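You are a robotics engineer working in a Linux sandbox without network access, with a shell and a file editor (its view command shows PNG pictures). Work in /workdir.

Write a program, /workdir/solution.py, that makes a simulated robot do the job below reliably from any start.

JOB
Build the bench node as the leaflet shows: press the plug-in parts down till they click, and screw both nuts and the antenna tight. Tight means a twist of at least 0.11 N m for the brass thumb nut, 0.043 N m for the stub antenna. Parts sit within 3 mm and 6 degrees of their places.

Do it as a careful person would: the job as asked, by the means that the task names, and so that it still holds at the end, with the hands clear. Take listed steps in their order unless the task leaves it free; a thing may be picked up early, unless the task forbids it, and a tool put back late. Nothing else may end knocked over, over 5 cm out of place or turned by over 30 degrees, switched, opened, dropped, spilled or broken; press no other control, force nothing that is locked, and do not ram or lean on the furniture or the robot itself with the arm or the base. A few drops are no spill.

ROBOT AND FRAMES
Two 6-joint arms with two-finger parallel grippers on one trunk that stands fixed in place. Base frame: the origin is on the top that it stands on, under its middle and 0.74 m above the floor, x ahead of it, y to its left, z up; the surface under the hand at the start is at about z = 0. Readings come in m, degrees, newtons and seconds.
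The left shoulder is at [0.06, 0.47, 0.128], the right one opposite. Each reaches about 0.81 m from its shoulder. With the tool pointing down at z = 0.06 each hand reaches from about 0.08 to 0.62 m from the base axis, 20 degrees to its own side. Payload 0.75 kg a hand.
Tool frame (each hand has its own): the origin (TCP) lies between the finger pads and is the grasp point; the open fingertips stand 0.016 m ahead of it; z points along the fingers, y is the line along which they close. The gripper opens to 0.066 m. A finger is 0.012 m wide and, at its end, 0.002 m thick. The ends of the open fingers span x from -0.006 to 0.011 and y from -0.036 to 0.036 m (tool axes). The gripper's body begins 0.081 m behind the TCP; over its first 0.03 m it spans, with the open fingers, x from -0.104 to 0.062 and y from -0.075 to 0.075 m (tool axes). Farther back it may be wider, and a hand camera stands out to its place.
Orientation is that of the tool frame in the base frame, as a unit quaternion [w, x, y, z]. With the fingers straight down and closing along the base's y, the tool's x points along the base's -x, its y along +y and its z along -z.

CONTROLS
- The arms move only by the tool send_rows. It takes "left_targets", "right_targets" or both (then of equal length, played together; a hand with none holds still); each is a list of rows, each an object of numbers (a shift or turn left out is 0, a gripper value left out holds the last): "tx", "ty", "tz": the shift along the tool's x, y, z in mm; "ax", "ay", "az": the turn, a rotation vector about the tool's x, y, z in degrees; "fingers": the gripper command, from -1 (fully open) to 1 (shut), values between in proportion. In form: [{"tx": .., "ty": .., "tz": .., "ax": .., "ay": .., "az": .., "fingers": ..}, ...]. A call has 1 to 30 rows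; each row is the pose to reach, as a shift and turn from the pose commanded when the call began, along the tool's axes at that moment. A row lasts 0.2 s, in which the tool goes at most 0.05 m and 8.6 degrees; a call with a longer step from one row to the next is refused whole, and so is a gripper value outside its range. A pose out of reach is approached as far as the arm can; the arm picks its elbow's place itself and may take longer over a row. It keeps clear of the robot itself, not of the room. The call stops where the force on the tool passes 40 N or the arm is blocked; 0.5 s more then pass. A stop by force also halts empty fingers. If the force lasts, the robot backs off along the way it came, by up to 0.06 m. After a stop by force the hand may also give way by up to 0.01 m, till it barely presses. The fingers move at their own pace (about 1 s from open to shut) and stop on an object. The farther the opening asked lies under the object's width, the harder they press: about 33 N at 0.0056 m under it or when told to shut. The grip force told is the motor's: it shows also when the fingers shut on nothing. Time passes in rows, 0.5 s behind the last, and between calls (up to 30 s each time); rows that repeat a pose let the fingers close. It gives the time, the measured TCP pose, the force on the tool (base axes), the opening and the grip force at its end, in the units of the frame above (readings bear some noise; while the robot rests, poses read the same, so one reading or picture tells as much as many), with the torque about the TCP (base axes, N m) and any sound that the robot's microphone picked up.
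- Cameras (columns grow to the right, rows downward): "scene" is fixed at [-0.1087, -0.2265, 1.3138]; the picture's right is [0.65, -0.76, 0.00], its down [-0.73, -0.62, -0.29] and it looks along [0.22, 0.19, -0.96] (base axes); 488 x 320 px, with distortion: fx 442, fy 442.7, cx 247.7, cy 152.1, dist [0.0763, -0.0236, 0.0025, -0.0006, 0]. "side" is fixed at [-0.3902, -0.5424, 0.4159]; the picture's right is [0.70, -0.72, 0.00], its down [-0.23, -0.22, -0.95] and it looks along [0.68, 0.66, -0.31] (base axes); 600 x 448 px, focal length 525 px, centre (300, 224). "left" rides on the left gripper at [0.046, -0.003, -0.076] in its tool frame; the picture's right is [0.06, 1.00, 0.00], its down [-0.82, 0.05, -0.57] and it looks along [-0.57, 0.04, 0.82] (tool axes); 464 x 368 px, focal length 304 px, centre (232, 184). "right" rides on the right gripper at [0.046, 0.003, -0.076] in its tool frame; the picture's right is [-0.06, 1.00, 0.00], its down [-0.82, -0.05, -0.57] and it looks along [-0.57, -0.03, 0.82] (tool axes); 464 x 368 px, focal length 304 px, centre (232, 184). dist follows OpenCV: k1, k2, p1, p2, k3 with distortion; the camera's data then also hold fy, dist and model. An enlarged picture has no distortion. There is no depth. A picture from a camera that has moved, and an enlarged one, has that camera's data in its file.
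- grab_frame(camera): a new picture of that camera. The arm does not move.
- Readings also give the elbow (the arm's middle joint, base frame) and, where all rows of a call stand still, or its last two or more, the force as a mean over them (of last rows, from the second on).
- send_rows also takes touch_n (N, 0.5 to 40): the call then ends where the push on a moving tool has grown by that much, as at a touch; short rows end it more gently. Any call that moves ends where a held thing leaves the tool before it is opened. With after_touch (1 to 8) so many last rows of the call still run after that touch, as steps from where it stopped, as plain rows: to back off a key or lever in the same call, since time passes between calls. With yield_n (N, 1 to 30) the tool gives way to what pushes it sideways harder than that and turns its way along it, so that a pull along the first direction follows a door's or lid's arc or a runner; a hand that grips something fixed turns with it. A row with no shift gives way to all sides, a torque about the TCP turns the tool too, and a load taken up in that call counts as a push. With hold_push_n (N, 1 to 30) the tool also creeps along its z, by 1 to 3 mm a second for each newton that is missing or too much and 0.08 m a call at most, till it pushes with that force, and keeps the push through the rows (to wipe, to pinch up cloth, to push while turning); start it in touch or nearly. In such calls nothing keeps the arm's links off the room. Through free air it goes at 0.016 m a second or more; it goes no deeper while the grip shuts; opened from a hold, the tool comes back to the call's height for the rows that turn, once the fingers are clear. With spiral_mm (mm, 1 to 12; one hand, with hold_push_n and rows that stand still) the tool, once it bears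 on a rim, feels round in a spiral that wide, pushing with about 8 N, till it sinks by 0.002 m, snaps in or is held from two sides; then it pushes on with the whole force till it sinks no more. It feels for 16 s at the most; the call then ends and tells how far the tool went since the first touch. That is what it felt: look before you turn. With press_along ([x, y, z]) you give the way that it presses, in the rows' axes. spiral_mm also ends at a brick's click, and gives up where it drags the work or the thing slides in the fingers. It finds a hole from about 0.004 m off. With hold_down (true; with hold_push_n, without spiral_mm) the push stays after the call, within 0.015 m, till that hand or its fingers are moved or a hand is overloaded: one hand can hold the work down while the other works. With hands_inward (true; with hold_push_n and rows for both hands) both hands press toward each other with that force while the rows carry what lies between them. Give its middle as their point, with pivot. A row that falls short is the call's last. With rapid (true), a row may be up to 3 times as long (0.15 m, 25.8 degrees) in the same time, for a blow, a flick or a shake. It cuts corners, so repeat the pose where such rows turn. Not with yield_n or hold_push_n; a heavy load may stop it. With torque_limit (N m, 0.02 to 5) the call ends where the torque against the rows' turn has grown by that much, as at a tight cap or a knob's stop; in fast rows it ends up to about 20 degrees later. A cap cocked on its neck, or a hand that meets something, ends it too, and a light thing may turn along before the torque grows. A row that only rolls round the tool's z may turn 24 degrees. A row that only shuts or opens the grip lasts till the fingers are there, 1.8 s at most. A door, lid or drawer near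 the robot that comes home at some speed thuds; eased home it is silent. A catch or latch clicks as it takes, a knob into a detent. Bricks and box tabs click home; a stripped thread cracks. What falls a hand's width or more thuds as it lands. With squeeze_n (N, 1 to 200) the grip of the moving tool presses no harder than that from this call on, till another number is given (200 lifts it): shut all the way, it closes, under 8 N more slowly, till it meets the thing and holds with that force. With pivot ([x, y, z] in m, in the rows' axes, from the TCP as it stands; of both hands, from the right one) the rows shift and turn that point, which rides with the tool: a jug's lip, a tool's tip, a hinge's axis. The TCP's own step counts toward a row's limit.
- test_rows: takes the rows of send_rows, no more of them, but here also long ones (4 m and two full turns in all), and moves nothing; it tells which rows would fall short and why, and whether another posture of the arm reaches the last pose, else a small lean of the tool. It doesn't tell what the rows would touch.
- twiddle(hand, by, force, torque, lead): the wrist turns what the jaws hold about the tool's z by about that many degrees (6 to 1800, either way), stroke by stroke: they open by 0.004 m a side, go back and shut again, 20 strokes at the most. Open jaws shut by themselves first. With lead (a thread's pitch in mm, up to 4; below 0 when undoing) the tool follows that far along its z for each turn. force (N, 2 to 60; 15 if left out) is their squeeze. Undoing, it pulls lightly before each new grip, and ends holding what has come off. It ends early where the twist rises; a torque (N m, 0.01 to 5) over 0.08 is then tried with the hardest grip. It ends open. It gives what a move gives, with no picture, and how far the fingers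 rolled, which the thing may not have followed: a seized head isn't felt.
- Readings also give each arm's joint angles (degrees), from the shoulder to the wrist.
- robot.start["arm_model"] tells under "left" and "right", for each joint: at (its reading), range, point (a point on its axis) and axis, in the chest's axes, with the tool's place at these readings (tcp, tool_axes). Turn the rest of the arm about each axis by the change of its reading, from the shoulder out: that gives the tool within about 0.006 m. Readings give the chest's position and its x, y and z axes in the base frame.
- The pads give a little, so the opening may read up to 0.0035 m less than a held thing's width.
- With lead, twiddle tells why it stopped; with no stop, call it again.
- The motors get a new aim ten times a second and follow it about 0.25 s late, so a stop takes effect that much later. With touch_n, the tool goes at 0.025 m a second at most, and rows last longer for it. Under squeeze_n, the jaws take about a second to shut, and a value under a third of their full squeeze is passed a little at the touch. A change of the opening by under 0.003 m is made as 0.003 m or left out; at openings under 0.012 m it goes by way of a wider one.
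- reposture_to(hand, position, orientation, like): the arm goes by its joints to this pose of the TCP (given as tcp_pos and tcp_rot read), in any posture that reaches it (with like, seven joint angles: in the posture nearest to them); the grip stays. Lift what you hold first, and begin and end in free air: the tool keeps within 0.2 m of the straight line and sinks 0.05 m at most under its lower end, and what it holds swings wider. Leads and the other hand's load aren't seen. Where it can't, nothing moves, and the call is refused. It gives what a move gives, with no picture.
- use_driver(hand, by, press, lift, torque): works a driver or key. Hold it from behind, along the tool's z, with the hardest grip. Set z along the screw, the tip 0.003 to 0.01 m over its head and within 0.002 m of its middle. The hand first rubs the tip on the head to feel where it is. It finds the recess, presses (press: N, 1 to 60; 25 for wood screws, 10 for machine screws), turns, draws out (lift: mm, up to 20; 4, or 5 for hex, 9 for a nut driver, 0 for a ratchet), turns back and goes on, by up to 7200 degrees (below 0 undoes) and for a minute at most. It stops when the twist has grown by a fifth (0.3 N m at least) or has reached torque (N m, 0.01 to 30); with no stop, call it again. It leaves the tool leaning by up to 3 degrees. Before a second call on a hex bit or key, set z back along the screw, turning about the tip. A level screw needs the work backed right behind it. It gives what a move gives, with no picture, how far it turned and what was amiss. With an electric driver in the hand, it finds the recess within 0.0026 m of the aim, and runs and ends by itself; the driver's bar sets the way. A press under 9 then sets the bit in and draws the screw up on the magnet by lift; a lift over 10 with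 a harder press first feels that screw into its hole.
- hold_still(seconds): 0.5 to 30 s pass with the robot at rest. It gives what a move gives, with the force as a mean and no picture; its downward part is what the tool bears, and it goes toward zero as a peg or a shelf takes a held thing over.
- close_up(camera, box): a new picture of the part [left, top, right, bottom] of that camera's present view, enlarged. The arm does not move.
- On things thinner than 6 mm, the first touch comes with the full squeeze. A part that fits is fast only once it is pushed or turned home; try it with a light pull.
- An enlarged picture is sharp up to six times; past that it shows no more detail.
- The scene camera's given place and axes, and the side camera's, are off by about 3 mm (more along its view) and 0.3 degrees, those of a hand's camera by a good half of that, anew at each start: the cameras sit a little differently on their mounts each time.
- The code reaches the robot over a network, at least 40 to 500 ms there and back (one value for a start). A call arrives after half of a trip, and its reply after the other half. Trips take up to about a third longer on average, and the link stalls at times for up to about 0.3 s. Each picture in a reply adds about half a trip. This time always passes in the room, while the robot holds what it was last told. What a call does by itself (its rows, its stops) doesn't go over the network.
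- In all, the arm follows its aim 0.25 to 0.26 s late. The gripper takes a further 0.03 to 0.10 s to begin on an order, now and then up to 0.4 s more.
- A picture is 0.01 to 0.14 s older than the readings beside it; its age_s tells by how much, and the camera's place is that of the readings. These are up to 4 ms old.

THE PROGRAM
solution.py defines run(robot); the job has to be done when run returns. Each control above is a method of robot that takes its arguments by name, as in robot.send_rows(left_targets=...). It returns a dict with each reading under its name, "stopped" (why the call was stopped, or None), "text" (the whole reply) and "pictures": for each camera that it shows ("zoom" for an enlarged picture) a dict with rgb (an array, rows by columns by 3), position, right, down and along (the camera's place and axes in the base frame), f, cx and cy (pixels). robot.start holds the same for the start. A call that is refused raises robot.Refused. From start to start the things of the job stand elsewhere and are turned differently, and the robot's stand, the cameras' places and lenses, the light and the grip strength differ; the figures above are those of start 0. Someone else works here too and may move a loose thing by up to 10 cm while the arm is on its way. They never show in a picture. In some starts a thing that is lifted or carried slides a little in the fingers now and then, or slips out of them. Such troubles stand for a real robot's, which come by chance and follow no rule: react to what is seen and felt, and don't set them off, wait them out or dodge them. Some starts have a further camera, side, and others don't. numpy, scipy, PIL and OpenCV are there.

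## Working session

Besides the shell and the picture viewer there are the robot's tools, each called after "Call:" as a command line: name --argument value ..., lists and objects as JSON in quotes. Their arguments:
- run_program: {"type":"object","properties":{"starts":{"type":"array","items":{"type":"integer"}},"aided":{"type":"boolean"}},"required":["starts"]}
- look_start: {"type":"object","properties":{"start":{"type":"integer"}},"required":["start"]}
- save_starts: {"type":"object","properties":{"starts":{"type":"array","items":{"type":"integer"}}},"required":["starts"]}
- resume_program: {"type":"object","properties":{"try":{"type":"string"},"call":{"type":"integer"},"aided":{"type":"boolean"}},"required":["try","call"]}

Start 0 reads:
time: 0.0
left_tcp_pos: [0.3316, 0.1262, 0.2123]
left_tcp_rot: [-0.004, 0.001, 1.0, 0.005]
left_force: [-0.2, 0.1, 0.1]
left_wrist_torque: [0.01, -0.02, 0.01]
left_grip_width: 0.0661
left_gripper_force: 0.1
left_joint angles: [51.7, 16.2, 0.0, 71.4, 0.0, 93.2, 51.6]
left_elbow: [0.1468, 0.359, 0.399]
right_tcp_pos: [0.3328, -0.1209, 0.2122]
right_tcp_rot: [-0.003, 0.0, 1.0, -0.005]
right_force: [-0.8, -0.2, -0.7]
right_wrist_torque: [0.03, -0.01, -0.03]
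right_grip_width: 0.0661
right_gripper_force: 0.1
right_joint angles: [52.0, 17.3, 0.0, 69.8, 0.0, 93.7, 51.9]
right_elbow: [0.15, -0.3549, 0.3971]
chest position: [0.0001, 0.0001, 0.1281]
chest axes: [[1.0, 0.0, 0.0], [0.0, 1.0, 0.0], [0.0, 0.0, 1.0]]
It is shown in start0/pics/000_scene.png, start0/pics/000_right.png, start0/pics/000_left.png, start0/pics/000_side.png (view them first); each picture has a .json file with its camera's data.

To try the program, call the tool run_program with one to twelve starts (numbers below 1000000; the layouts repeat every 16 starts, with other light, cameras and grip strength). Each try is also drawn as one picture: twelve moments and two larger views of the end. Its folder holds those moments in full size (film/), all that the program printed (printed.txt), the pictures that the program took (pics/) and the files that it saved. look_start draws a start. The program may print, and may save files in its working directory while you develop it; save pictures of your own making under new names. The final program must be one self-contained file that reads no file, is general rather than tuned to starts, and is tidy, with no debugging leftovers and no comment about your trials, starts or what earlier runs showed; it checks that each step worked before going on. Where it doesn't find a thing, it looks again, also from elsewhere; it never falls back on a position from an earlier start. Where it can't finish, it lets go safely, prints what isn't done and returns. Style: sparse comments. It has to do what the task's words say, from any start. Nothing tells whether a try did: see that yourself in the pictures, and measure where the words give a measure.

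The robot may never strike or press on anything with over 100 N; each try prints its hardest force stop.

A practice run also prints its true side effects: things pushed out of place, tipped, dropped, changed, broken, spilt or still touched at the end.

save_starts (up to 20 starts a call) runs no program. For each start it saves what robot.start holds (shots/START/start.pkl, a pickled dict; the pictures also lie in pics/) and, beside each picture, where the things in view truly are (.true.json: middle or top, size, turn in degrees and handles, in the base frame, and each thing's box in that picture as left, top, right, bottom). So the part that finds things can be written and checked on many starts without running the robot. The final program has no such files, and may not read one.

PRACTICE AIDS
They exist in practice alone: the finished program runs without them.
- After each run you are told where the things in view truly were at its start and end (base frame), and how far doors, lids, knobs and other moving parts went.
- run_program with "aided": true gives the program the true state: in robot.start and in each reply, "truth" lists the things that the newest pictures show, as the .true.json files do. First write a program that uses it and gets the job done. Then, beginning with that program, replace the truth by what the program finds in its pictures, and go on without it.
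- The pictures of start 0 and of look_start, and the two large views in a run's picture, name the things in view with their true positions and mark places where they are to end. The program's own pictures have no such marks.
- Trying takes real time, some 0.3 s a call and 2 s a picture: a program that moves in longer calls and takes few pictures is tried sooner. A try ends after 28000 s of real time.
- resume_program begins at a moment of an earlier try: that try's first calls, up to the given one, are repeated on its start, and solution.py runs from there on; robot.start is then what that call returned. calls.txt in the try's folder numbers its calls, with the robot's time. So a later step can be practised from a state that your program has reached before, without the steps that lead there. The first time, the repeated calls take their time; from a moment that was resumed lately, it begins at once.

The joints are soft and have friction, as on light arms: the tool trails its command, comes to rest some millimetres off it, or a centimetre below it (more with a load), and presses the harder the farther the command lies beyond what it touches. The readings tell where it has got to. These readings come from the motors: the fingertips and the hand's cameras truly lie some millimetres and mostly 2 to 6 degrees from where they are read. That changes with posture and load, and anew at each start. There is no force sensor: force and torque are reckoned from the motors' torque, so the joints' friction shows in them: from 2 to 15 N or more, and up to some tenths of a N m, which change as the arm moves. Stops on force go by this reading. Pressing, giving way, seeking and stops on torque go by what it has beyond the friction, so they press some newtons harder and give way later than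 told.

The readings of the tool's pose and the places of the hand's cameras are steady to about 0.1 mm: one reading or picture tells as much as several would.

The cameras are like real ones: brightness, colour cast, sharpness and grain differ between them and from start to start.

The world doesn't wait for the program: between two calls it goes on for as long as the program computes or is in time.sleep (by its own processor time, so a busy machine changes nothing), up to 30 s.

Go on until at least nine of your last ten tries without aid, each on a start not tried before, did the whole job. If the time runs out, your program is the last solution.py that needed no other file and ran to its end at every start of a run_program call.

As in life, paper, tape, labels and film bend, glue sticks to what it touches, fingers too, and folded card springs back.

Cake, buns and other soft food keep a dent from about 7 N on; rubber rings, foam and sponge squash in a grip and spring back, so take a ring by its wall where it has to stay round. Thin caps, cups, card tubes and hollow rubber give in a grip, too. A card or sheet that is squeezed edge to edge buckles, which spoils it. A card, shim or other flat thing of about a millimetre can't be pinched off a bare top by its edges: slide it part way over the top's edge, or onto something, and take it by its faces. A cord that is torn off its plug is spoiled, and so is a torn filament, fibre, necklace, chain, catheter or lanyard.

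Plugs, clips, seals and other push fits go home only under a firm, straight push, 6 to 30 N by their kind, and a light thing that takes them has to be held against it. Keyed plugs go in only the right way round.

```bash
cd /workdir; ls -laR . | head -50; nproc; free -g; python3 -c "import cv2, scipy, numpy; print(cv2.__version__, scipy.__version__, numpy.__version__)"; pip list 2>/dev/null
```

```text
.:
total 16
drwxr-xr-x  4 agent agent 4096 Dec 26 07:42 .
drwxr-xr-x 22 root  root  4096 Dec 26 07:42 ..
drwxr-xr-x  2 agent agent 4096 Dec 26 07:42 pics
drwxr-xr-x  3 agent agent 4096 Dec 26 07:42 start0

./pics:
total 8
drwxr-xr-x 2 agent agent 4096 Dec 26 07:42 .
drwxr-xr-x 4 agent agent 4096 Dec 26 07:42 ..

./start0:
total 12
drwxr-xr-x 3 agent agent 4096 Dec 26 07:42 .
drwxr-xr-x 4 agent agent 4096 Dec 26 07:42 ..
drwxr-xr-x 2 agent agent 4096 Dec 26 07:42 pics

./start0/pics:
total 1172
drwxr-xr-x 2 agent agent   4096 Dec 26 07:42 .
drwxr-xr-x 3 agent agent   4096 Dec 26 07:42 ..
-rw-r--r-- 1 agent agent    195 Jan  1  1970 000_left.json
-rw-r--r-- 1 agent agent 272575 Jan  1  1970 000_left.png
-rw-r--r-- 1 agent agent    198 Jan  1  1970 000_right.json
-rw-r--r-- 1 agent agent 215089 Jan  1  1970 000_right.png
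-rw-r--r-- 1 agent agent    276 Jan  1  1970 000_scene.json
-rw-r--r-- 1 agent agent 257085 Jan  1  1970 000_scene.png
-rw-r--r-- 1 agent agent    198 Jan  1  1970 000_side.json
-rw-r--r-- 1 agent agent 422153 Jan  1  1970 000_side.png
2
               total        used        free      shared  buff/cache   available
Mem:               3           0           3           0           0           3
Swap:              0           0           0
4.12.0 1.16.1 2.3.5
```

View /workdir/start0/pics/000_scene.png

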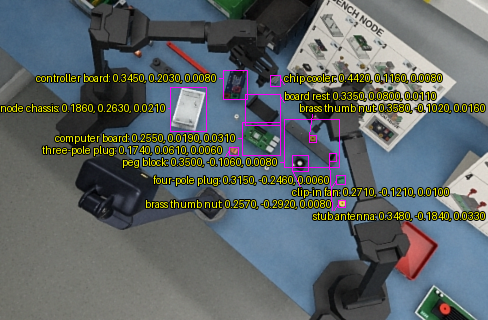

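View /workdir/start0/pics/000_right.png

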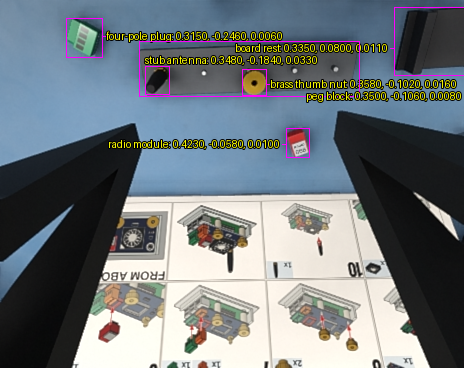

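View /workdir/start0/pics/000_left.png

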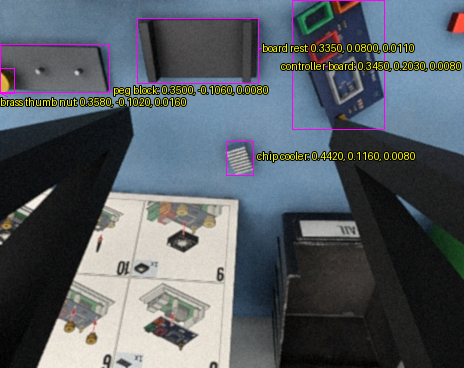

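View /workdir/start0/pics/000_side.png

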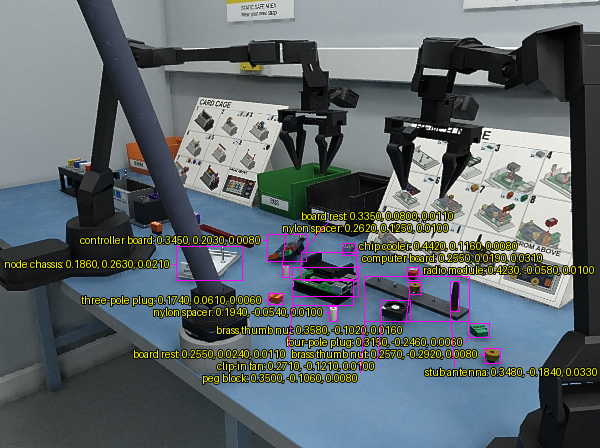

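Call:
save_starts --starts '[0,1,2,3,4,5,6,7,8,9,10,11,12,13,14,15]'

```text
shots/0: start.pkl, pics/000_scene.true.json, pics/000_right.true.json, pics/000_left.true.json, pics/000_side.true.json
shots/1: start.pkl, pics/000_scene.true.json, pics/000_right.true.json, pics/000_left.true.json, pics/000_side.true.json
shots/2: start.pkl, pics/000_scene.true.json, pics/000_right.true.json, pics/000_left.true.json, pics/000_side.true.json
shots/3: start.pkl, pics/000_scene.true.json, pics/000_right.true.json, pics/000_left.true.json, pics/000_side.true.json
shots/4: start.pkl, pics/000_scene.true.json, pics/000_right.true.json, pics/000_left.true.json, pics/000_side.true.json
shots/5: start.pkl, pics/000_scene.true.json, pics/000_right.true.json, pics/000_left.true.json, pics/000_side.true.json
shots/6: start.pkl, pics/000_scene.true.json, pics/000_right.true.json, pics/000_left.true.json, pics/000_side.true.json
shots/7: start.pkl, pics/000_scene.true.json, pics/000_right.true.json, pics/000_left.true.json, pics/000_side.true.json
shots/8: start.pkl, pics/000_scene.true.json, pics/000_right.true.json, pics/000_left.true.json, pics/000_side.true.json
shots/9: start.pkl, pics/000_scene.true.json, pics/000_right.true.json, pics/000_left.true.json, pics/000_side.true.json
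shots/10: start.pkl, pics/000_scene.true.json, pics/000_right.true.json, pics/000_left.true.json, pics/000_side.true.json
shots/11: start.pkl, pics/000_scene.true.json, pics/000_right.true.json, pics/000_left.true.json, pics/000_side.true.json
shots/12: start.pkl, pics/000_scene.true.json, pics/000_right.true.json, pics/000_left.true.json, pics/000_side.true.json
shots/13: start.pkl, pics/000_scene.true.json, pics/000_right.true.json, pics/000_left.true.json, pics/000_side.true.json
shots/14: start.pkl, pics/000_scene.true.json, pics/000_right.true.json, pics/000_left.true.json, pics/000_side.true.json
shots/15: start.pkl, pics/000_scene.true.json, pics/000_right.true.json, pics/000_left.true.json, pics/000_side.true.json
```

```bash
cd /workdir; cat shots/0/pics/000_scene.true.json; echo; cat shots/0/pics/000_side.true.json | head -c 3000; python3 -c "
import pickle
d=pickle.load(open('shots/0/start.pkl','rb'))
for k,v in d.items():
    if k=='pictures':
        for c,p in v.items(): print(c,{a:(b if a!='rgb' else b.shape) for a,b in p.items()})
    else: print(k,repr(v)[:2500])
"
```

```text
{"time_s": 0.0, "things": [{"name": "node chassis", "centre": [0.186, 0.263, 0.021], "size": [0.136, 0.08, 0.043], "yaw": 28.0, "tilt": 0, "foot_top_z": [0.0, 0.043], "box": [170, 87, 206, 131]}, {"name": "computer board", "centre": [0.255, 0.019, 0.031], "size": [0.105, 0.058, 0.017], "yaw": -84.0, "tilt": 0, "foot_top_z": [0.022, 0.039], "box": [242, 122, 280, 155]}, {"name": "controller board", "centre": [0.345, 0.203, 0.008], "size": [0.104, 0.058, 0.032], "yaw": -153.0, "tilt": 21, "foot_top_z": [-0.017, 0.033], "box": [223, 70, 247, 99]}, {"name": "nylon spacer", "centre": [0.194, -0.054, 0.01], "size": [0.012, 0.012, 0.02], "yaw": -73.0, "tilt": 0, "foot_top_z": [0.0, 0.02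]}, {"name": "nylon spacer", "centre": [0.262, 0.125, 0.01], "size": [0.012, 0.012, 0.02], "yaw": -107.0, "tilt": 0, "foot_top_z": [0.0, 0.02]}, {"name": "chip cooler", "centre": [0.442, 0.116, 0.008], "size": [0.028, 0.02, 0.016], "yaw": -161.0, "tilt": 0, "foot_top_z": [0.0, 0.016], "box": [270, 75, 280, 86]}, {"name": "brass thumb nut", "centre": [0.257, -0.292, 0.008], "size": [0.02, 0.02, 0.015], "yaw": 80.0, "tilt": 0, "foot_top_z": [0.0, 0.015], "box": [338, 200, 345, 207]}, {"name": "brass thumb nut", "centre": [0.358, -0.102, 0.016], "size": [0.02, 0.02, 0.015], "yaw": -81.0, "tilt": 0, "foot_top_z": [0.008, 0.023], "box": [309, 135, 316, 142]}, {"name": "four-pole plug", "centre": [0.315, -0.246, 0.006], "size": [0.012, 0.022, 0.022], "yaw": -124.0, "tilt": 90, "foot_top_z": [0.0, 0.012], "box": [336, 175, 345, 184]}, {"name": "three-pole plug", "centre": [0.174, 0.061, 0.006], "size": [0.012, 0.017, 0.022], "yaw": 102.0, "tilt": 90, "foot_top_z": [0.0, 0.012], "box": [229, 147, 238, 155]}, {"name": "radio module", "centre": [0.423, -0.058, 0.01], "size": [0.016, 0.024, 0.019], "yaw": 108.0, "tilt": 0, "foot_top_z": [0.0, 0.019]}, {"name": "clip-in fan", "centre": [0.271, -0.121, 0.01], "size": [0.036, 0.036, 0.019], "yaw": 102.0, "tilt": 0, "foot_top_z": [0.0, 0.019], "box": [292, 155, 308, 171]}, {"name": "stub antenna", "centre": [0.348, -0.184, 0.033], "size": [0.012, 0.012, 0.049], "yaw": 88.0, "tilt": 0, "foot_top_z": [0.008, 0.057], "box": [329, 153, 336, 161]}, {"name": "board rest", "centre": [0.335, 0.08, 0.011], "size": [0.102, 0.048, 0.022], "yaw": -90.0, "tilt": 0, "foot_top_z": [0.0, 0.022], "box": [245, 94, 280, 125]}, {"name": "peg block", "centre": [0.35, -0.106, 0.008], "size": [0.192, 0.04, 0.016], "yaw": -92.0, "tilt": 0, "foot_top_z": [0.0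, 0.016], "box": [284, 119, 339, 167]}, {"name": "board rest", "centre": [0.255, 0.024, 0.011], "size": [0.102, 0.048, 0.022], "yaw": -84.0, "tilt": 0, "foot_top_z": [0.0, 0.022]}]}
{"time_s": 0.0, "things": [{"name": "node chassis", "centre": [0.186, 0.263, 0.021], "size": [0.136, 0.08, 0.043], "yaw": 28.0, "tilt": 0, "foot_top_z": [0.0, 0.043], "box": [176, 246, 242, 280]}, {"name": "computer board", "centre": [0.255, 0.019, 0.031], "size": [0.105, 0.058, 0.017], "yaw": -84.0, "tilt": 0, "foot_top_z": [0.022, 0.039], "box": [292, 267, 358, 296]}, {"name": "controller board", "centre": [0.345, 0.203, 0.008], "size": [0.104, 0.058, 0.032], "yaw": -153.0, "tilt": 21, "foot_top_z": [-0.017, 0.033], "box": [267, 234, 306, 261]}, {"name": "nylon spacer", "centre": [0.194, -0.054, 0.01], "size": [0.012, 0.012, 0.02], "yaw": -73.0, "tilt": 0, "foot_top_z": [0.0, 0.02], "box": [329, 306, 337, 321]}, {"name": "nylon spacer", "centre": [0.262, 0.125, 0.01], "size": [0.012, 0.012, 0.02], "yaw": -107.0, "tilt": 0, "foot_top_z": [0.0, 0.02], "box": [282, 265, 289, 277]}, {"name": "chip cooler", "centre": [0.442, 0.116, 0.008], "size": [0.028, 0.02, 0.016], "yaw": -161.0, "tilt": 0, "foot_top_z": [0.0, 0.016], "box": [342, 243, 355, 255]}, {"name": "brass thumb nut", "centre": [0.257, -0.292, 0.008], "size": [0.02, 0.02, 0.015], "yaw": 80.0, "tilt": 0, "foot_top_z": [0.0, 0.015], "box": [484, 348, 500, 363]}, {"name": "brass thumb nut", "centre": [0.358, -0.102, 0.016], "size": [0.02, 0.02, 0.015], "yaw": -81.0, "tilt": 0, "foot_top_z": [0.008, 0.023], "box": [409, 282, 421, 294]}, {"name": "four-pole plug", "centre": [0.315, -0.246, 0.006], "size": [0.012, 0.022, 0.022], "yaw": -124.0, "tilt": 90, "foot_top_z": [0.0, 0.012], "box": [469, 323, 489, 337]}, {"name": "three-pole plug",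 "centre": [0.174, 0.061, 0.006], "size": [0.012, 0.017, 0.022], "yaw": 102.0, "tilt": 90, "foot_top_z": [0.0, 0.012], "box": [268, 293, 283, 304]}, {"name": "radio module", "centre": [0.423, -0.058, 0.01], "size": [0.016, 0.024, 0.019], "yaw": 108.0, "tilt": 0, "foot_top_z": [0.0, 0.019], "box": [407, 267, 419, 280]}, {"name": "clip-in fan", "centre": [0.271, -0.121, 0.01], "size": [0.036, 0.036, 0.019], "yaw": 102.0, "tilt": 0, "foot_top_z": [0.0, 0.019], "box": [381, 300, 410, 321]}, {"name": "stub antenna", "centre": [0.348, -0.184, 0.033], "size": [0.012, 0.012, 0.049], "yaw": 88.0, "tilt": 0, "foot_top_z": [0.008, 0.057], "box": [450, 281, 459, 311]}, {"name": "board rest", "centre": [0.335, 0.08, 0.011], "size": [0.102, 0.048, 0.022], "yaw": -90.0, "tilt": 0, "foot_top_z": [0.0, 0.022], "box": [301, 252, 356, 280]}, {"name": "peg block", "centre": [0.35, -0.106, 0.008], "size": [0.192, 0.04, 0.016], "yaw": -92.0, "tilt": 0, "foot_top_z": [0.0, 0.016], "box": [364, 276, 469, 321]}, {"name": "board rest", "centre": [0.255, 0.024, 0.011], "size": [0.102, 0.048, 0.022], "yaw": -84.0, "tilt": 0, "foot_top_z": [0.0, 0.022], "box": [292, 279, 353, 305]}]}stopped None
text 'time: 0.0\nleft_tcp_pos: [0.3316, 0.1262, 0.2123]\nleft_tcp_rot: [-0.004, 0.001, 1.0, 0.005]\nleft_force: [-0.2, 0.1, 0.1]\nleft_wrist_torque: [0.01, -0.02, 0.01]\nleft_grip_width: 0.0661\nleft_gripper_force: 0.1\nleft_joint angles: [51.7, 16.2, 0.0, 71.4, 0.0, 93.2, 51.6]\nleft_elbow: [0.1468, 0.359, 0.399]\nright_tcp_pos: [0.3328, -0.1209, 0.2122]\nright_tcp_rot: [-0.003, 0.0, 1.0, -0.005]\nright_force: [-0.8, -0.2, -0.7]\nright_wrist_torque: [0.03, -0.01, -0.03]\nright_grip_width: 0.0661\nright_gripper_force: 0.1\nright_joint angles: [52.0, 17.3, 0.0, 69.8, 0.0, 93.7, 51.9]\nright_elbow: [0.15, -0.3549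, 0.3971]\nchest position: [0.0001, 0.0001, 0.1281]\nchest axes: [[1.0, 0.0, 0.0], [0.0, 1.0, 0.0], [0.0, 0.0, 1.0]]'
time 0.0
left_tcp_pos [0.3316, 0.1262, 0.2123]
left_tcp_rot [-0.004, 0.001, 1.0, 0.005]
left_force [-0.2, 0.1, 0.1]
left_wrist_torque [0.01, -0.02, 0.01]
left_grip_width 0.0661
left_gripper_force 0.1
left_joint angles [51.7, 16.2, 0.0, 71.4, 0.0, 93.2, 51.6]
left_elbow [0.1468, 0.359, 0.399]
right_tcp_pos [0.3328, -0.1209, 0.2122]
right_tcp_rot [-0.003, 0.0, 1.0, -0.005]
right_force [-0.8, -0.2, -0.7]
right_wrist_torque [0.03, -0.01, -0.03]
right_grip_width 0.0661
right_gripper_force 0.1
right_joint angles [52.0, 17.3, 0.0, 69.8, 0.0, 93.7, 51.9]
right_elbow [0.15, -0.3549, 0.3971]
chest position [0.0001, 0.0001, 0.1281]
chest axes [[1.0, 0.0, 0.0], [0.0, 1.0, 0.0], [0.0, 0.0, 1.0]]
scene {'position': array([-0.1087, -0.2265,  1.3138]), 'right': array([ 0.6454, -0.7638,  0.    ]), 'down': array([-0.7314, -0.6181, -0.288 ]), 'along': array([ 0.22  ,  0.1859, -0.9576]), 'f': 442.0, 'cx': 247.7, 'cy': 152.1, 'fy': 442.7, 'dist': array([ 0.0763, -0.0236,  0.0025, -0.0006,  0.    ]), 'model': 'radial', 'age_s': 0.025, 'rgb': (320, 488, 3)}
right {'position': array([ 0.2868, -0.1183,  0.2885]), 'right': array([ 0.0596,  0.9982, -0.0086]), 'down': array([ 0.8219, -0.0442,  0.568 ]), 'along': array([ 0.5667, -0.041 , -0.823 ]), 'f': 303.6, 'cx': 232.0, 'cy': 184.0, 'age_s': 0.036, 'rgb': (368, 464, 3)}
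left {'position': array([0.2857, 0.123 , 0.2894]), 'right': array([-0.0587,  0.9982,  0.014 ]), 'down': array([0.8217, 0.0404, 0.5686]), 'along': array([ 0.567 ,  0.0449, -0.8226]), 'f': 303.6, 'cx': 232.0, 'cy': 184.0, 'age_s': 0.046, 'rgb': (368, 464, 3)}
side {'position': array([-0.3902, -0.5424,  0.4159]), 'right': array([ 0.6952, -0.7188,  0.    ]), 'down': array([-0.225 , -0.2176, -0.9498]), 'along': array([ 0.6827,  0.6603, -0.313 ]), 'f': 525.4, 'cx': 300.0, 'cy': 224.0, 'age_s': 0.036, 'rgb': (448, 600, 3)}
arm_model {'left': {'at': [51.74, 16.24, 0.0, 71.37, -0.04, 93.18, 51.63], 'range': [[-175.0, 175.0], [-104.0, 70.0], [0.0, 0.0], [2.0, 178.0], [-175.0, 175.0], [-105.0, 126.0], [-175.0, 175.0]], 'point': [[0.06, 0.47, -0.048], [0.06, 0.47, 0.0], [0.06, 0.47, 0.0], [0.1474, 0.3592, 0.2714], [0.2711, 0.2023, 0.2797], [0.333, 0.1239, 0.2839], [0.3322, 0.1251, 0.1792]], 'axis': [[0.0, 0.0, -1.0], [0.7852, 0.6193, 0.0], [0.0, 0.0, 0.0], [0.7852, 0.6193, 0.0], [-0.6188, 0.7845, -0.0416], [0.7851, 0.6193, 0.0007], [0.008, -0.0113, 0.9999]], 'slides': [False, False, False, False, False, False, False], 'tcp': [0.3315, 0.1261, 0.0842], 'tool_axes': [[-1.0, 0.0009, 0.0072], [0.001, 0.9999, 0.0112], [-0.0072, 0.0113, -0.9999]]}, 'right': {'at': [52.0, 17.31, 0.0, 69.78, 0.0, 93.66, 51.93], 'range': [[-175.0, 175.0], [-104.0, 70.0], [0.0, 0.0], [2.0, 178.0], [-175.0, 175.0], [-105.0, 126.0], [-175.0, 175.0]], 'point': [[0.06, -0.47, -0.048], [0.06, -0.47, 0.0], [0.06, -0.47, 0.0], [0.15, -0.3549, 0.2687], [0.2729, -0.1975, 0.2789], [0.3344, -0.1188, 0.284], [0.3336, -0.1198, 0.1792]], 'axis': [[0.0, 0.0, 1.0], [-0.788, 0.6156, 0.0], [0.0, 0.0, 0.0], [-0.788, 0.6156, 0.0], [0.6149, 0.787, 0.0508], [-0.788, 0.6156, 0.0], [-0.008, -0.0103, -0.9999]], 'slides': [False, False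, False, False, False, False, False], 'tcp': [0.3329, -0.1208, 0.0842], 'tool_axes': [[-1.0, -0.0005, 0.0072], [-0.0006, 0.9999, -0.0103], [-0.0072, -0.0103, -0.9999]]}}
```

```bash
cd /workdir; cat > truthtab.py <<'E'
import json,glob,sys
for s in map(int,sys.argv[1:]):
    T={}
    cams=[]
    for f in sorted(glob.glob(f'shots/{s}/pics/*.true.json')):
        cams.append(f.split('_')[-1].split('.')[0])
        for t in json.load(open(f))['things']:
            T[(t['name'],tuple(t['centre']))]=t
    print('==',s,cams)
    print('; '.join(f"{k[0].replace('brass thumb ','').replace('nylon ','').replace('node ','')} {int(k[1][0]*1000)},{int(k[1][1]*1000)},{int(k[1][2]*1000)} y{int(t['yaw'])}"+(f" t{t['tilt']}" if t['tilt'] else '') for k,t in sorted(T.items())))
E
python3 truthtab.py $(seq 0 15)
```

```text
== 0 ['left', 'right', 'scene', 'side']
board rest 255,24,11 y-84; board rest 335,80,11 y-90; nut 257,-292,8 y80; nut 358,-102,16 y-81; chip cooler 442,116,8 y-161; clip-in fan 271,-121,10 y102; computer board 255,19,31 y-84; controller board 345,203,8 y-153 t21; four-pole plug 315,-246,6 y-124 t90; chassis 186,263,21 y28; spacer 194,-54,10 y-73; spacer 262,125,10 y-107; peg block 350,-106,8 y-92; radio module 423,-58,10 y108; stub antenna 348,-184,33 y88; three-pole plug 174,61,6 y102 t90
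== 1 ['left', 'right', 'scene', 'side']
board rest 235,67,11 y-70; board rest 335,80,11 y-90; nut 174,-201,8 y111; nut 265,-236,8 y30; chip cooler 121,-50,8 y50; clip-in fan 414,38,10 y-1; computer board 237,62,31 y-70; controller board 110,99,8 y-74 t21; four-pole plug 129,-120,6 y-163 t90; chassis 254,-97,21 y99; spacer 131,-164,10 y33; spacer 332,217,10 y-58; peg block 351,-182,8 y-84; radio module 169,-404,10 y99; stub antenna 359,-260,33 y96; three-pole plug 465,-243,6 y24 t90
== 2 ['left', 'right', 'scene', 'side']
board rest 256,157,11 y-85; board rest 335,130,11 y-90; nut 123,-90,8 y107; nut 373,-200,8 y78; chip cooler 64,83,8 y137; clip-in fan 197,-153,10 y166; computer board 257,151,31 y-85; controller board 440,207,8 y61 t21; four-pole plug 309,-225,6 y-33 t90; chassis 254,-30,21 y-99; spacer 245,-164,10 y32; spacer 471,-45,10 y163; peg block 363,-36,8 y-78; radio module 258,-261,10 y-112; stub antenna 379,-112,33 y102; three-pole plug 137,-36,6 y127 t90
== 3 ['left', 'right', 'scene', 'side']
board rest 262,61,11 y-88; board rest 335,80,11 y-90; nut 265,-41,8 y83; nut 400,-59,8 y155; chip cooler 414,85,8 y-106; clip-in fan 450,-91,10 y-8; computer board 262,55,31 y-88; controller board 131,5,8 y126 t21; four-pole plug 402,19,6 y79 t90; chassis 162,-159,21 y-84; spacer 194,187,10 y146; spacer 430,-248,10 y-127; peg block 351,-133,8 y-93; radio module 123,-311,10 y-108; stub antenna 348,-211,33 y87; three-pole plug 310,-325,6 y62 t90
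== 4 ['left', 'right', 'scene', 'side']
nut 236,-239,8 y-118; nut 392,-211,8 y-33; chip cooler 456,-5,8 y-7; clip-in fan 70,-195,10 y45; computer board 239,109,31 y-109; controller board 438,95,8 y115 t21; four-pole plug 78,19,6 y-65 t90; grey fuse carrier 275,520,13 y-84; knurled nut 235,444,19 y90; locking bar 315,380,6 y-90; chassis 222,-76,21 y-179; spacer 191,-228,10 y-79; spacer 261,-339,10 y33; radio module 236,-196,10 y19; stub antenna 327,-200,33 y88; three-pole plug 96,-57,6 y90 t90
== 5 ['left', 'right', 'scene', 'side']
nut 240,-216,8 y167; nut 364,-213,8 y-118; chip cooler 285,307,8 y-8; clip-in fan 105,22,10 y-176; computer board 246,118,31 y-92; controller board 395,267,8 y-143 t21; four-pole plug 103,-62,6 y-56 t90; knurled nut 235,446,19 y90; locking bar 315,430,6 y-90; chassis 221,-33,21 y-95; spacer 155,-186,10 y134; spacer 169,-284,10 y-69; purple fuse carrier 331,570,13 y-99; radio module 121,-149,10 y87; stub antenna 354,-152,33 y98; three-pole plug 415,-4,6 y-157 t90
== 6 ['left', 'right', 'scene', 'side']
board rest 236,40,11 y-110; board rest 335,30,11 y-90; nut 102,-39,8 y-7; nut 180,-254,8 y-148; chip cooler 471,-96,8 y102; clip-in fan 116,-309,10 y110; computer board 234,35,31 y-110; controller board 412,86,8 y-105 t21; four-pole plug 367,-417,6 y6 t90; chassis 212,-133,21 y166; spacer 336,128,10 y-73; spacer 403,-58,10 y-76; peg block 332,-158,8 y-87; radio module 376,-335,10 y-172; stub antenna 336,-236,33 y93; three-pole plug 403,-94,6 y-9 t90
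== 7 ['left', 'right', 'scene', 'side']
board rest 246,54,11 y-85; board rest 337,82,11 y-114; nut 259,-230,8 y121; nut 428,174,8 y96; chip cooler 293,180,8 y103; clip-in fan 342,-317,10 y172; computer board 246,49,31 y-85; controller board 364,61,16 y19 t18; four-pole plug 170,89,6 y-10 t90; chassis 183,-119,21 y-163; spacer 286,-153,10 y-168; spacer 410,-32,10 y80; peg block 356,-118,8 y-91; radio module 159,-20,10 y19; stub antenna 355,-196,33 y89; three-pole plug 67,-189,6 y93 t90
== 8 ['left', 'right', 'scene', 'side']
nut 345,-267,8 y-155; nut 459,19,8 y-10; chip cooler 81,27,8 y176; clip-in fan 150,-272,10 y139; computer board 251,93,31 y-85; controller board 359,206,8 y-161 t21; four-pole plug 145,-111,6 y60 t90; grey fuse carrier 275,520,13 y-84; locking bar 315,380,6 y-90; chassis 232,-89,21 y-94; spacer 158,-187,10 y175; spacer 245,10,10 y45; purple fuse carrier 331,520,13 y-99; radio module 145,-64,10 y-44; stub antenna 338,-206,33 y98; three-pole plug 63,-107,6 y-170 t90
== 9 ['left', 'right', 'scene', 'side']
board rest 225,178,11 y-124; board rest 335,130,11 y-90; nut 167,-196,8 y116; nut 255,74,8 y175; chip cooler 405,-23,8 y-171; clip-in fan 396,-258,10 y19; computer board 222,173,31 y-124; controller board 435,232,8 y-77 t21; four-pole plug 331,-210,6 y65 t90; chassis 259,-49,21 y-89; spacer 259,-202,10 y-37; spacer 442,-148,10 y82; peg block 340,-72,8 y-90; radio module 181,-64,10 y26; stub antenna 339,-150,33 y90; three-pole plug 140,-73,6 y102 t90
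== 10 ['left', 'right', 'scene', 'side']
board rest 170,24,11 y-71; board rest 335,80,11 y-90; nut 206,-153,8 y85; nut 298,232,8 y142; chip cooler 262,-107,8 y47; clip-in fan 73,-298,10 y104; computer board 172,19,31 y-71; controller board 452,18,8 y-99 t21; four-pole plug 149,-76,6 y59 t90; chassis 394,-318,21 y109; spacer 181,-285,10 y160; spacer 343,-90,18 y-134; peg block 331,-99,8 y-90; radio module 281,-379,10 y-50; stub antenna 332,-177,33 y90; three-pole plug 451,-179,6 y-8 t90
== 11 ['left', 'right', 'scene', 'side']
nut 276,-227,8 y45; nut 373,-161,9 y106 t90; chip cooler 284,-163,8 y57; clip-in fan 445,-232,10 y-147; computer board 250,-60,31 y-101; controller board 462,-14,8 y55 t21; four-pole plug 246,-369,6 y-97 t90; grey fuse carrier 275,420,13 y-84; chassis 77,-200,21 y-100; spacer 53,-64,10 y-177; spacer 215,-223,10 y90; peg block 347,-207,8 y-83; purple fuse carrier 330,420,13 y-99; radio module 453,-135,10 y-45; stub antenna 357,-284,33 y97; three-pole plug 284,-299,6 y-173 t90
== 12 ['left', 'right', 'scene', 'side']
board rest 336,-120,11 y-90; nut 402,-236,8 y100; nut 406,-163,8 y-82; chip cooler 262,-121,8 y133; clip-in fan 212,-459,10 y-174; computer board 244,-219,31 y-70; controller board 404,42,8 y143 t21; four-pole plug 295,-399,6 y26 t90; knurled nut 235,196,19 y90; locking bar 315,180,6 y-90; chassis 111,-254,21 y0; spacer 36,-110,10 y-48; spacer 398,-365,10 y-159; radio module 362,-228,10 y83; stub antenna 349,-440,33 y91; three-pole plug 298,-30,6 y177 t90
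== 13 ['left', 'right', 'scene', 'side']
board rest 243,98,11 y-77; board rest 335,80,11 y-90; nut 152,-296,8 y131; nut 371,-36,8 y-24; chip cooler 104,88,8 y-80; clip-in fan 126,-218,10 y-91; computer board 245,92,31 y-77; controller board 411,131,8 y105 t21; four-pole plug 206,-161,6 y-59 t90; chassis 124,-79,21 y-176; spacer 65,-175,10 y16; spacer 396,-151,10 y-24; peg block 287,-136,8 y-92; radio module 424,-74,10 y-90; stub antenna 284,-214,33 y88; three-pole plug 406,-252,6 y-116 t90
== 14 ['left', 'right', 'scene', 'side']
bench leaflet 595,-75,133 y-82; board rest 335,130,11 y-90; nut 149,-255,8 y100; nut 335,0,9 y179 t90; chip cooler 173,231,8 y-21; clip-in fan 400,-172,10 y-30; computer board 127,116,31 y-91; controller board 285,245,8 y-174 t21; four-pole plug 283,-306,6 y-47 t90; chassis 212,-87,21 y66; spacer 205,-243,10 y60; spacer 418,-93,10 y-28; peg block 328,-108,8 y-90; radio module 118,19,10 y-124; stub antenna 328,-186,33 y90; three-pole plug 421,-250,6 y-98 t90
== 15 ['left', 'right', 'scene', 'side']
nut 213,-205,8 y-104; nut 412,-38,8 y-122; chip cooler 233,260,8 y-17; clip-in fan 167,-279,10 y-165; computer board 246,98,31 y-75; controller board 361,206,8 y54 t21; four-pole plug 267,-400,6 y0 t90; grey fuse carrier 275,520,13 y-84; locking bar 315,380,6 y-90; chassis 151,-99,21 y176; spacer 252,-97,10 y-17; spacer 353,-72,10 y-124; purple fuse carrier 330,520,13 y-99; radio module 439,-175,10 y173; stub antenna 340,-285,33 y96; three-pole plug 269,-189,6 y30 t90
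```

```bash
cd /workdir; cat > solution.py <<'E'
import numpy as np
def run(robot):
    print([m for m in dir(robot) if not m.startswith('_')])
    r=robot.close_up(camera='scene', box=[290,0,440,160])
    print(r['text'])
    r=robot.close_up(camera='side', box=[380,120,590,310])
    r=robot.close_up(camera='scene', box=[150,60,360,220])
    r=robot.close_up(camera='side', box=[160,220,380,340])
    r=robot.close_up(camera='side', box=[340,230,520,380])
    r=robot.close_up(camera='right', box=[60,180,400,368])
    print({k:(v if k!='rgb' else v.shape) for k,v in r['pictures']['zoom'].items()})
E
```

```text
(no output)
```

Call:
run_program --starts '[0]'

```text
start 0: the program ran to its end; ended at 1 s after 6 calls; force stops 0; side effects: none; picture: runs/002_start0/film.png
truly, at the start (base frame, m): node chassis middle [0.186, 0.263, 0.021], turned 28.0 degrees; computer board middle [0.255, 0.019, 0.031], turned -84.0 degrees; controller board middle [0.345, 0.203, 0.008], turned -153.0 degrees; nylon spacer middle [0.194, -0.054, 0.01], turned -73.0 degrees; nylon spacer middle [0.262, 0.125, 0.01], turned -107.0 degrees; chip cooler middle [0.442, 0.116, 0.008], turned -161.0 degrees; brass thumb nut middle [0.257, -0.292, 0.008], turned 80.0 degrees; brass thumb nut middle [0.358, -0.102, 0.016], turned -81.0 degrees; four-pole plug middle [0.315, -0.246, 0.006], turned -124.0 degrees; three-pole plug middle [0.174, 0.061, 0.006], turned 102.0 degrees; radio module middle [0.423, -0.058, 0.01], turned 108.0 degrees; clip-in fan middle [0.271, -0.121, 0.01], turned 102.0 degrees; stub antenna middle [0.348, -0.184, 0.033], turned 88.0 degrees; board rest middle [0.335, 0.08, 0.011], turned -90.0 degrees; peg block middle [0.35, -0.106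, 0.008], turned -92.0 degrees; board rest middle [0.255, 0.024, 0.011], turned -84.0 degrees
truly, at the end (base frame, m): node chassis middle [0.186, 0.263, 0.021], turned 28.0 degrees; computer board middle [0.255, 0.019, 0.031], turned -84.0 degrees; controller board middle [0.345, 0.203, 0.008], turned -153.0 degrees; nylon spacer middle [0.194, -0.054, 0.01], turned -73.0 degrees; nylon spacer middle [0.262, 0.125, 0.01], turned -107.0 degrees; chip cooler middle [0.442, 0.116, 0.008], turned -161.0 degrees; brass thumb nut middle [0.257, -0.292, 0.008], turned 80.0 degrees; brass thumb nut middle [0.358, -0.102, 0.016], turned -81.0 degrees; four-pole plug middle [0.315, -0.246, 0.006], turned -124.0 degrees; three-pole plug middle [0.174, 0.061, 0.006], turned 102.0 degrees; radio module middle [0.423, -0.058, 0.01], turned 108.0 degrees; clip-in fan middle [0.271, -0.121, 0.01], turned 102.0 degrees; stub antenna middle [0.348, -0.184, 0.033], turned 88.0 degrees; board rest middle [0.335, 0.08, 0.011], turned -90.0 degrees; peg block middle [0.35, -0.106, 0.008], turned -92.0 degrees; board rest middle [0.255, 0.024, 0.011], turned -84.0 degrees
['Refused', 'start']
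2.02 times; it has an f, cx and cy of its own
{'position': array([ 0.2868, -0.118 ,  0.2887]), 'right': array([ 0.0595,  0.9982, -0.0075]), 'down': array([ 0.8231, -0.0448,  0.5662]), 'along': array([ 0.5648, -0.0398, -0.8243]), 'f': 414.3, 'cx': 234.7, 'cy': 116.9, 'age_s': 0.03, 'rgb': (368, 464, 3)}
```

```bash
cd /workdir; ls -R runs; cat runs/002_start0/calls.txt; python3 -c "
from PIL import Image
import glob
for f in sorted(glob.glob('runs/002_start0/pics/*.png')): print(f,Image.open(f).size)"
```

```text
runs:
002_start0

runs/002_start0:
calls.txt
film
film.png
pics
printed.txt
solution.py

runs/002_start0/film:
00_0s.png
01_0s.png
02_0s.png
03_0s.png
04_0s.png
05_0s.png
06_1s.png
07_1s.png
08_1s.png
09_1s.png
10_1s.png
11_1s.png

runs/002_start0/pics:
000_left.json
000_left.png
000_right.json
000_right.png
000_scene.json
000_scene.png
000_side.json
000_side.png
001_zoom.json
001_zoom.png
002_zoom.json
002_zoom.png
003_zoom.json
003_zoom.png
004_zoom.json
004_zoom.png
005_zoom.json
005_zoom.png
006_zoom.json
006_zoom.png
1 0.1 s close_up
2 0.2 s close_up
3 0.4 s close_up
4 0.6 s close_up
5 0.8 s close_up
6 1.0 s close_up
runs/002_start0/pics/000_left.png (464, 368)
runs/002_start0/pics/000_right.png (464, 368)
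runs/002_start0/pics/000_scene.png (488, 320)
runs/002_start0/pics/000_side.png (600, 448)
runs/002_start0/pics/001_zoom.png (488, 321)
runs/002_start0/pics/002_zoom.png (600, 448)
runs/002_start0/pics/003_zoom.png (488, 321)
runs/002_start0/pics/004_zoom.png (600, 448)
runs/002_start0/pics/005_zoom.png (600, 448)
runs/002_start0/pics/006_zoom.png (464, 368)
```

View /workdir/runs/002_start0/pics/002_zoom.png

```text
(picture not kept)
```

View /workdir/runs/002_start0/pics/003_zoom.png

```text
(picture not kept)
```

View /workdir/runs/002_start0/pics/004_zoom.png

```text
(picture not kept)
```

View /workdir/runs/002_start0/pics/005_zoom.png

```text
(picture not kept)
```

View /workdir/runs/002_start0/film.png

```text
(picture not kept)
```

```bash
mkdir -p /workdir/dev; cd /workdir; cat > dev/base0.py <<'E'
import numpy as np, cv2, time, pickle
from scipy.spatial.transform import Rotation as Rot
np.set_printoptions(precision=4, suppress=True, linewidth=200)
def rv(v): return Rot.from_rotvec(np.radians(v)).as_matrix()
def rvec(R): return np.degrees(Rot.from_matrix(R).as_rotvec())
def pose(R=np.eye(3), p=(0,0,0)):
    T=np.eye(4); T[:3,:3]=R; T[:3,3]=p; return T
def inv(T): return pose(T[:3,:3].T, -T[:3,:3].T@T[:3,3])
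DOWN=np.diag([-1.,1,-1])
class Bot:
    def __init__(s, robot):
        s.r=robot; s.last=dict(robot.start)
    def upd(s, r):
        s.last.update(r); return r
    def T(s,h):
        q=s.last[h+'_tcp_rot']
        return pose(Rot.from_quat([q[1],q[2],q[3],q[0]]).as_matrix(), s.last[h+'_tcp_pos'])
    def rel(s,h,t=(0,0,0),a=(0,0,0),fingers=None,step=30,astep=7,hold=0,**kw):
        t=np.array(t,float); a=np.array(a,float)
        n=int(max(1,np.ceil(np.linalg.norm(t)/step),np.ceil(np.linalg.norm(a)/astep)))
        assert n+hold<=30
        rows=[]
        for i in list(range(1,n+1))+[n]*hold:
            row=dict(zip(('tx','ty','tz','ax','ay','az'),map(float,np.r_[t,a]*i/n)))
            if fingers is not None: row['fingers']=fingers
            rows.append(row)
        return s.upd(s.r.send_rows(**{h+'_targets':rows},**kw))
    def goto(s,h,T,n=1,**kw):
        for i in range(n):
            D=inv(s.T(h))@T
            r=s.rel(h,D[:3,3]*1000,rvec(D[:3,:3]),**kw)
        return r
    def zoom(s,cam,c,z):
        W,H={'scene':(488,320),'side':(600,448)}.get(cam,(464,368))
        w,h=W/z,H/z
        x=min(max(c[0]-w/2,0),W-w); y=min(max(c[1]-h/2,0),H-h)
        return s.r.close_up(camera=cam,box=[float(x),float(y),float(x+w),float(y+h)])['pictures']['zoom']
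E
cat > dev/e1.py <<'E'
def run(robot):
    b=Bot(robot)
    t0=time.time()
    r=b.goto('left',pose(DOWN,(0.25,0.3,0.25)))
    print(r['text']); print(r.keys(), time.time()-t0)
    r=b.goto('right',pose(rv([0,-5,0])@DOWN,(0.36,-0.12,0.30)))
    print(r['text'], time.time()-t0)
    r=robot.grab_frame(camera='right'); print(r['text'],r.keys(), time.time()-t0)
    r=b.goto('right',pose(rv([0,0,45])@DOWN,(0.22,-0.35,0.30)))
    r=robot.grab_frame(camera='side')
    for c in [(425,190),(420,235),(490,200),(490,245),(550,210),(550,260)]:
        b.zoom('side',c,6)
    print(time.time()-t0)
    r=robot.grab_frame(camera='scene')
    for c in [(345,50),(385,75),(420,105),(335,85),(370,115)]:
        b.zoom('scene',c,6)
    print(time.time()-t0)
E
cat dev/base0.py dev/e1.py > solution.py
```

```text
(no output)
```

Call:
run_program --starts '[0]'

```text
start 0: the program ran to its end; ended at 9 s after 17 calls; force stops 0; side effects: none; picture: runs/003_start0/film.png
truly, at the start (base frame, m): node chassis middle [0.186, 0.263, 0.021], turned 28.0 degrees; computer board middle [0.255, 0.019, 0.031], turned -84.0 degrees; controller board middle [0.345, 0.203, 0.008], turned -153.0 degrees; nylon spacer middle [0.194, -0.054, 0.01], turned -73.0 degrees; nylon spacer middle [0.262, 0.125, 0.01], turned -107.0 degrees; chip cooler middle [0.442, 0.116, 0.008], turned -161.0 degrees; brass thumb nut middle [0.257, -0.292, 0.008], turned 80.0 degrees; brass thumb nut middle [0.358, -0.102, 0.016], turned -81.0 degrees; four-pole plug middle [0.315, -0.246, 0.006], turned -124.0 degrees; three-pole plug middle [0.174, 0.061, 0.006], turned 102.0 degrees; radio module middle [0.423, -0.058, 0.01], turned 108.0 degrees; clip-in fan middle [0.271, -0.121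, 0.01], turned 102.0 degrees; stub antenna middle [0.348, -0.184, 0.033], turned 88.0 degrees; board rest middle [0.335, 0.08, 0.011], turned -90.0 degrees; peg block middle [0.35, -0.106, 0.008], turned -92.0 degrees; board rest middle [0.255, 0.024, 0.011], turned -84.0 degrees
truly, at the end (base frame, m): node chassis middle [0.186, 0.263, 0.021], turned 28.0 degrees; computer board middle [0.255, 0.019, 0.031], turned -84.0 degrees; controller board middle [0.345, 0.203, 0.008], turned -153.0 degrees; nylon spacer middle [0.194, -0.054, 0.01], turned -73.0 degrees; nylon spacer middle [0.262, 0.125, 0.01], turned -107.0 degrees; chip cooler middle [0.442, 0.116, 0.008], turned -161.0 degrees; brass thumb nut middle [0.257, -0.292, 0.008], turned 80.0 degrees; brass thumb nut middle [0.358, -0.102, 0.016], turned -81.0 degrees; four-pole plug middle [0.315, -0.246, 0.006], turned -124.0 degrees; three-pole plug middle [0.174, 0.061, 0.006], turned 102.0 degrees; radio module middle [0.423, -0.058, 0.01], turned 108.0 degrees; clip-in fan middle [0.271, -0.121, 0.01], turned 102.0 degrees; stub antenna middle [0.348, -0.184, 0.033], turned 88.0 degrees; knurled nut middle [0.235, 0.396, 0.019], turned 90.0 degrees; locking bar middle [0.315, 0.38, 0.006], turned -90.0 degrees; knurled nut middle [0.235, 0.444, 0.019], turned 90.0 degrees
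time: 2.0
left_tcp_pos: [0.2516, 0.296, 0.2478]
left_tcp_rot: [0.001, 0.001, 1.0, 0.0]
left_force: [3.2, -3.0, 0.7]
left_wrist_torque: [-0.05, -0.11, 0.04]
left_grip_width: 0.0661
left_gripper_force: 0.1
left_joint angles: [42.3, -18.9, 0.0, 105.8, -0.1, 93.1, 42.2]
left_elbow: [0.0301, 0.4971, 0.431]
right_tcp_pos: [0.3325, -0.1206, 0.2125]
right_tcp_rot: [-0.004, 0.0, 1.0, -0.004]
right_force: [-1.9, -1.8, -1.2]
right_wrist_torque: [0.07, -0.12, 0.01]
right_grip_width: 0.0661
right_gripper_force: 0.1
right_joint angles: [52.0, 17.3, 0.0, 69.7, 0.2, 93.7, 51.9]
right_elbow: [0.15, -0.3549, 0.3971]
left joints allow a turn about the tool's z of: [210.0, -130.0]
chest position: [0.0001, 0.0001, 0.1281]
chest axes: [[1.0, 0.0, 0.0], [0.0, 1.0, 0.0], [0.0, 0.0, 1.0]]
dict_keys(['stopped', 'text', 'time', 'left_tcp_pos', 'left_tcp_rot', 'left_force', 'left_wrist_torque', 'left_grip_width', 'left_gripper_force', 'left_joint angles', 'left_elbow', 'right_tcp_pos', 'right_tcp_rot', 'right_force', 'right_wrist_torque', 'right_grip_width', 'right_gripper_force', 'right_joint angles', 'right_elbow', "left joints allow a turn about the tool's z of", 'chest position', 'chest axes', 'pictures']) 2.2012031078338623
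time: 3.6
left_tcp_pos: [0.2506, 0.2979, 0.2479]
left_tcp_rot: [0.0, 0.0, 1.0, 0.001]
left_force: [2.6, -3.3, 2.2]
left_wrist_torque: [-0.03, -0.08, 0.0]
left_grip_width: 0.0661
left_gripper_force: 0.1
left_joint angles: [42.1, -19.2, 0.0, 106.0, 0.0, 93.3, 42.1]
left_elbow: [0.029, 0.498, 0.431]
right_tcp_pos: [0.3577, -0.1203, 0.3015]
right_tcp_rot: [0.043, -0.003, 0.999, 0.001]
right_force: [-5.9, -7.2, -6.4]
right_wrist_torque: [0.12, -0.06, -0.02]
right_grip_width: 0.0661
right_gripper_force: 0.1
right_joint angles: [51.2, 23.3, 0.0, 43.1, -3.9, 110.5, 49.4]
right_elbow: [0.169, -0.335, 0.3801]
right joints allow a turn about the tool's z of: [120.0, -220.0]
chest position: [0.0001, 0.0001, 0.1281]
chest axes: [[1.0, 0.0, 0.0], [0.0, 1.0, 0.0], [0.0, 0.0, 1.0]] 3.995523452758789
taken dict_keys(['stopped', 'text', 'taken', 'pictures']) 4.8123250007629395
11.787314891815186
15.229479551315308
```

```bash
cd /workdir; ls runs/*/pics | tail -40 | grep png
```

```text
006_zoom.png
000_left.png
000_right.png
000_scene.png
000_side.png
003_right.png
006_side.png
007_zoom.png
008_zoom.png
009_zoom.png
010_zoom.png
011_zoom.png
012_zoom.png
013_scene.png
014_zoom.png
015_zoom.png
016_zoom.png
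017_zoom.png
018_zoom.png
```

```bash
cd /workdir; cat > mont.py <<'E'
import sys,cv2,numpy as np
def mont(fs,out,cols=3,scale=1.0,rot=False,label=True):
    ims=[]
    for f in fs:
        im=cv2.imread(f) if isinstance(f,str) else f.copy()
        if rot: im=im[::-1,::-1].copy()
        if scale!=1: im=cv2.resize(im,None,fx=scale,fy=scale,interpolation=cv2.INTER_AREA if scale<1 else cv2.INTER_CUBIC)
        if label and isinstance(f,str): cv2.putText(im,f.split('/')[-1][:-4],(3,13),0,0.45,(0,255,255),1)
        ims.append(im)
    h=max(i.shape[0] for i in ims); w=max(i.shape[1] for i in ims)
    rows=(len(ims)+cols-1)//cols
    M=np.zeros((rows*h,min(cols,len(ims))*w,3),np.uint8)
    for k,im in enumerate(ims):
        M[k//cols*h:k//cols*h+im.shape[0],k%cols*w:k%cols*w+im.shape[1]]=im
    cv2.imwrite(out,M)
if __name__=='__main__':
    mont(sys.argv[4:],sys.argv[1],int(sys.argv[2]),float(sys.argv[3]))
E
P=runs/003_start0/pics; python3 mont.py /tmp/m.png 3 1 $P/007_zoom.png $P/009_zoom.png $P/011_zoom.png $P/008_zoom.png $P/010_zoom.png $P/012_zoom.png
```

```text
(no output)
```

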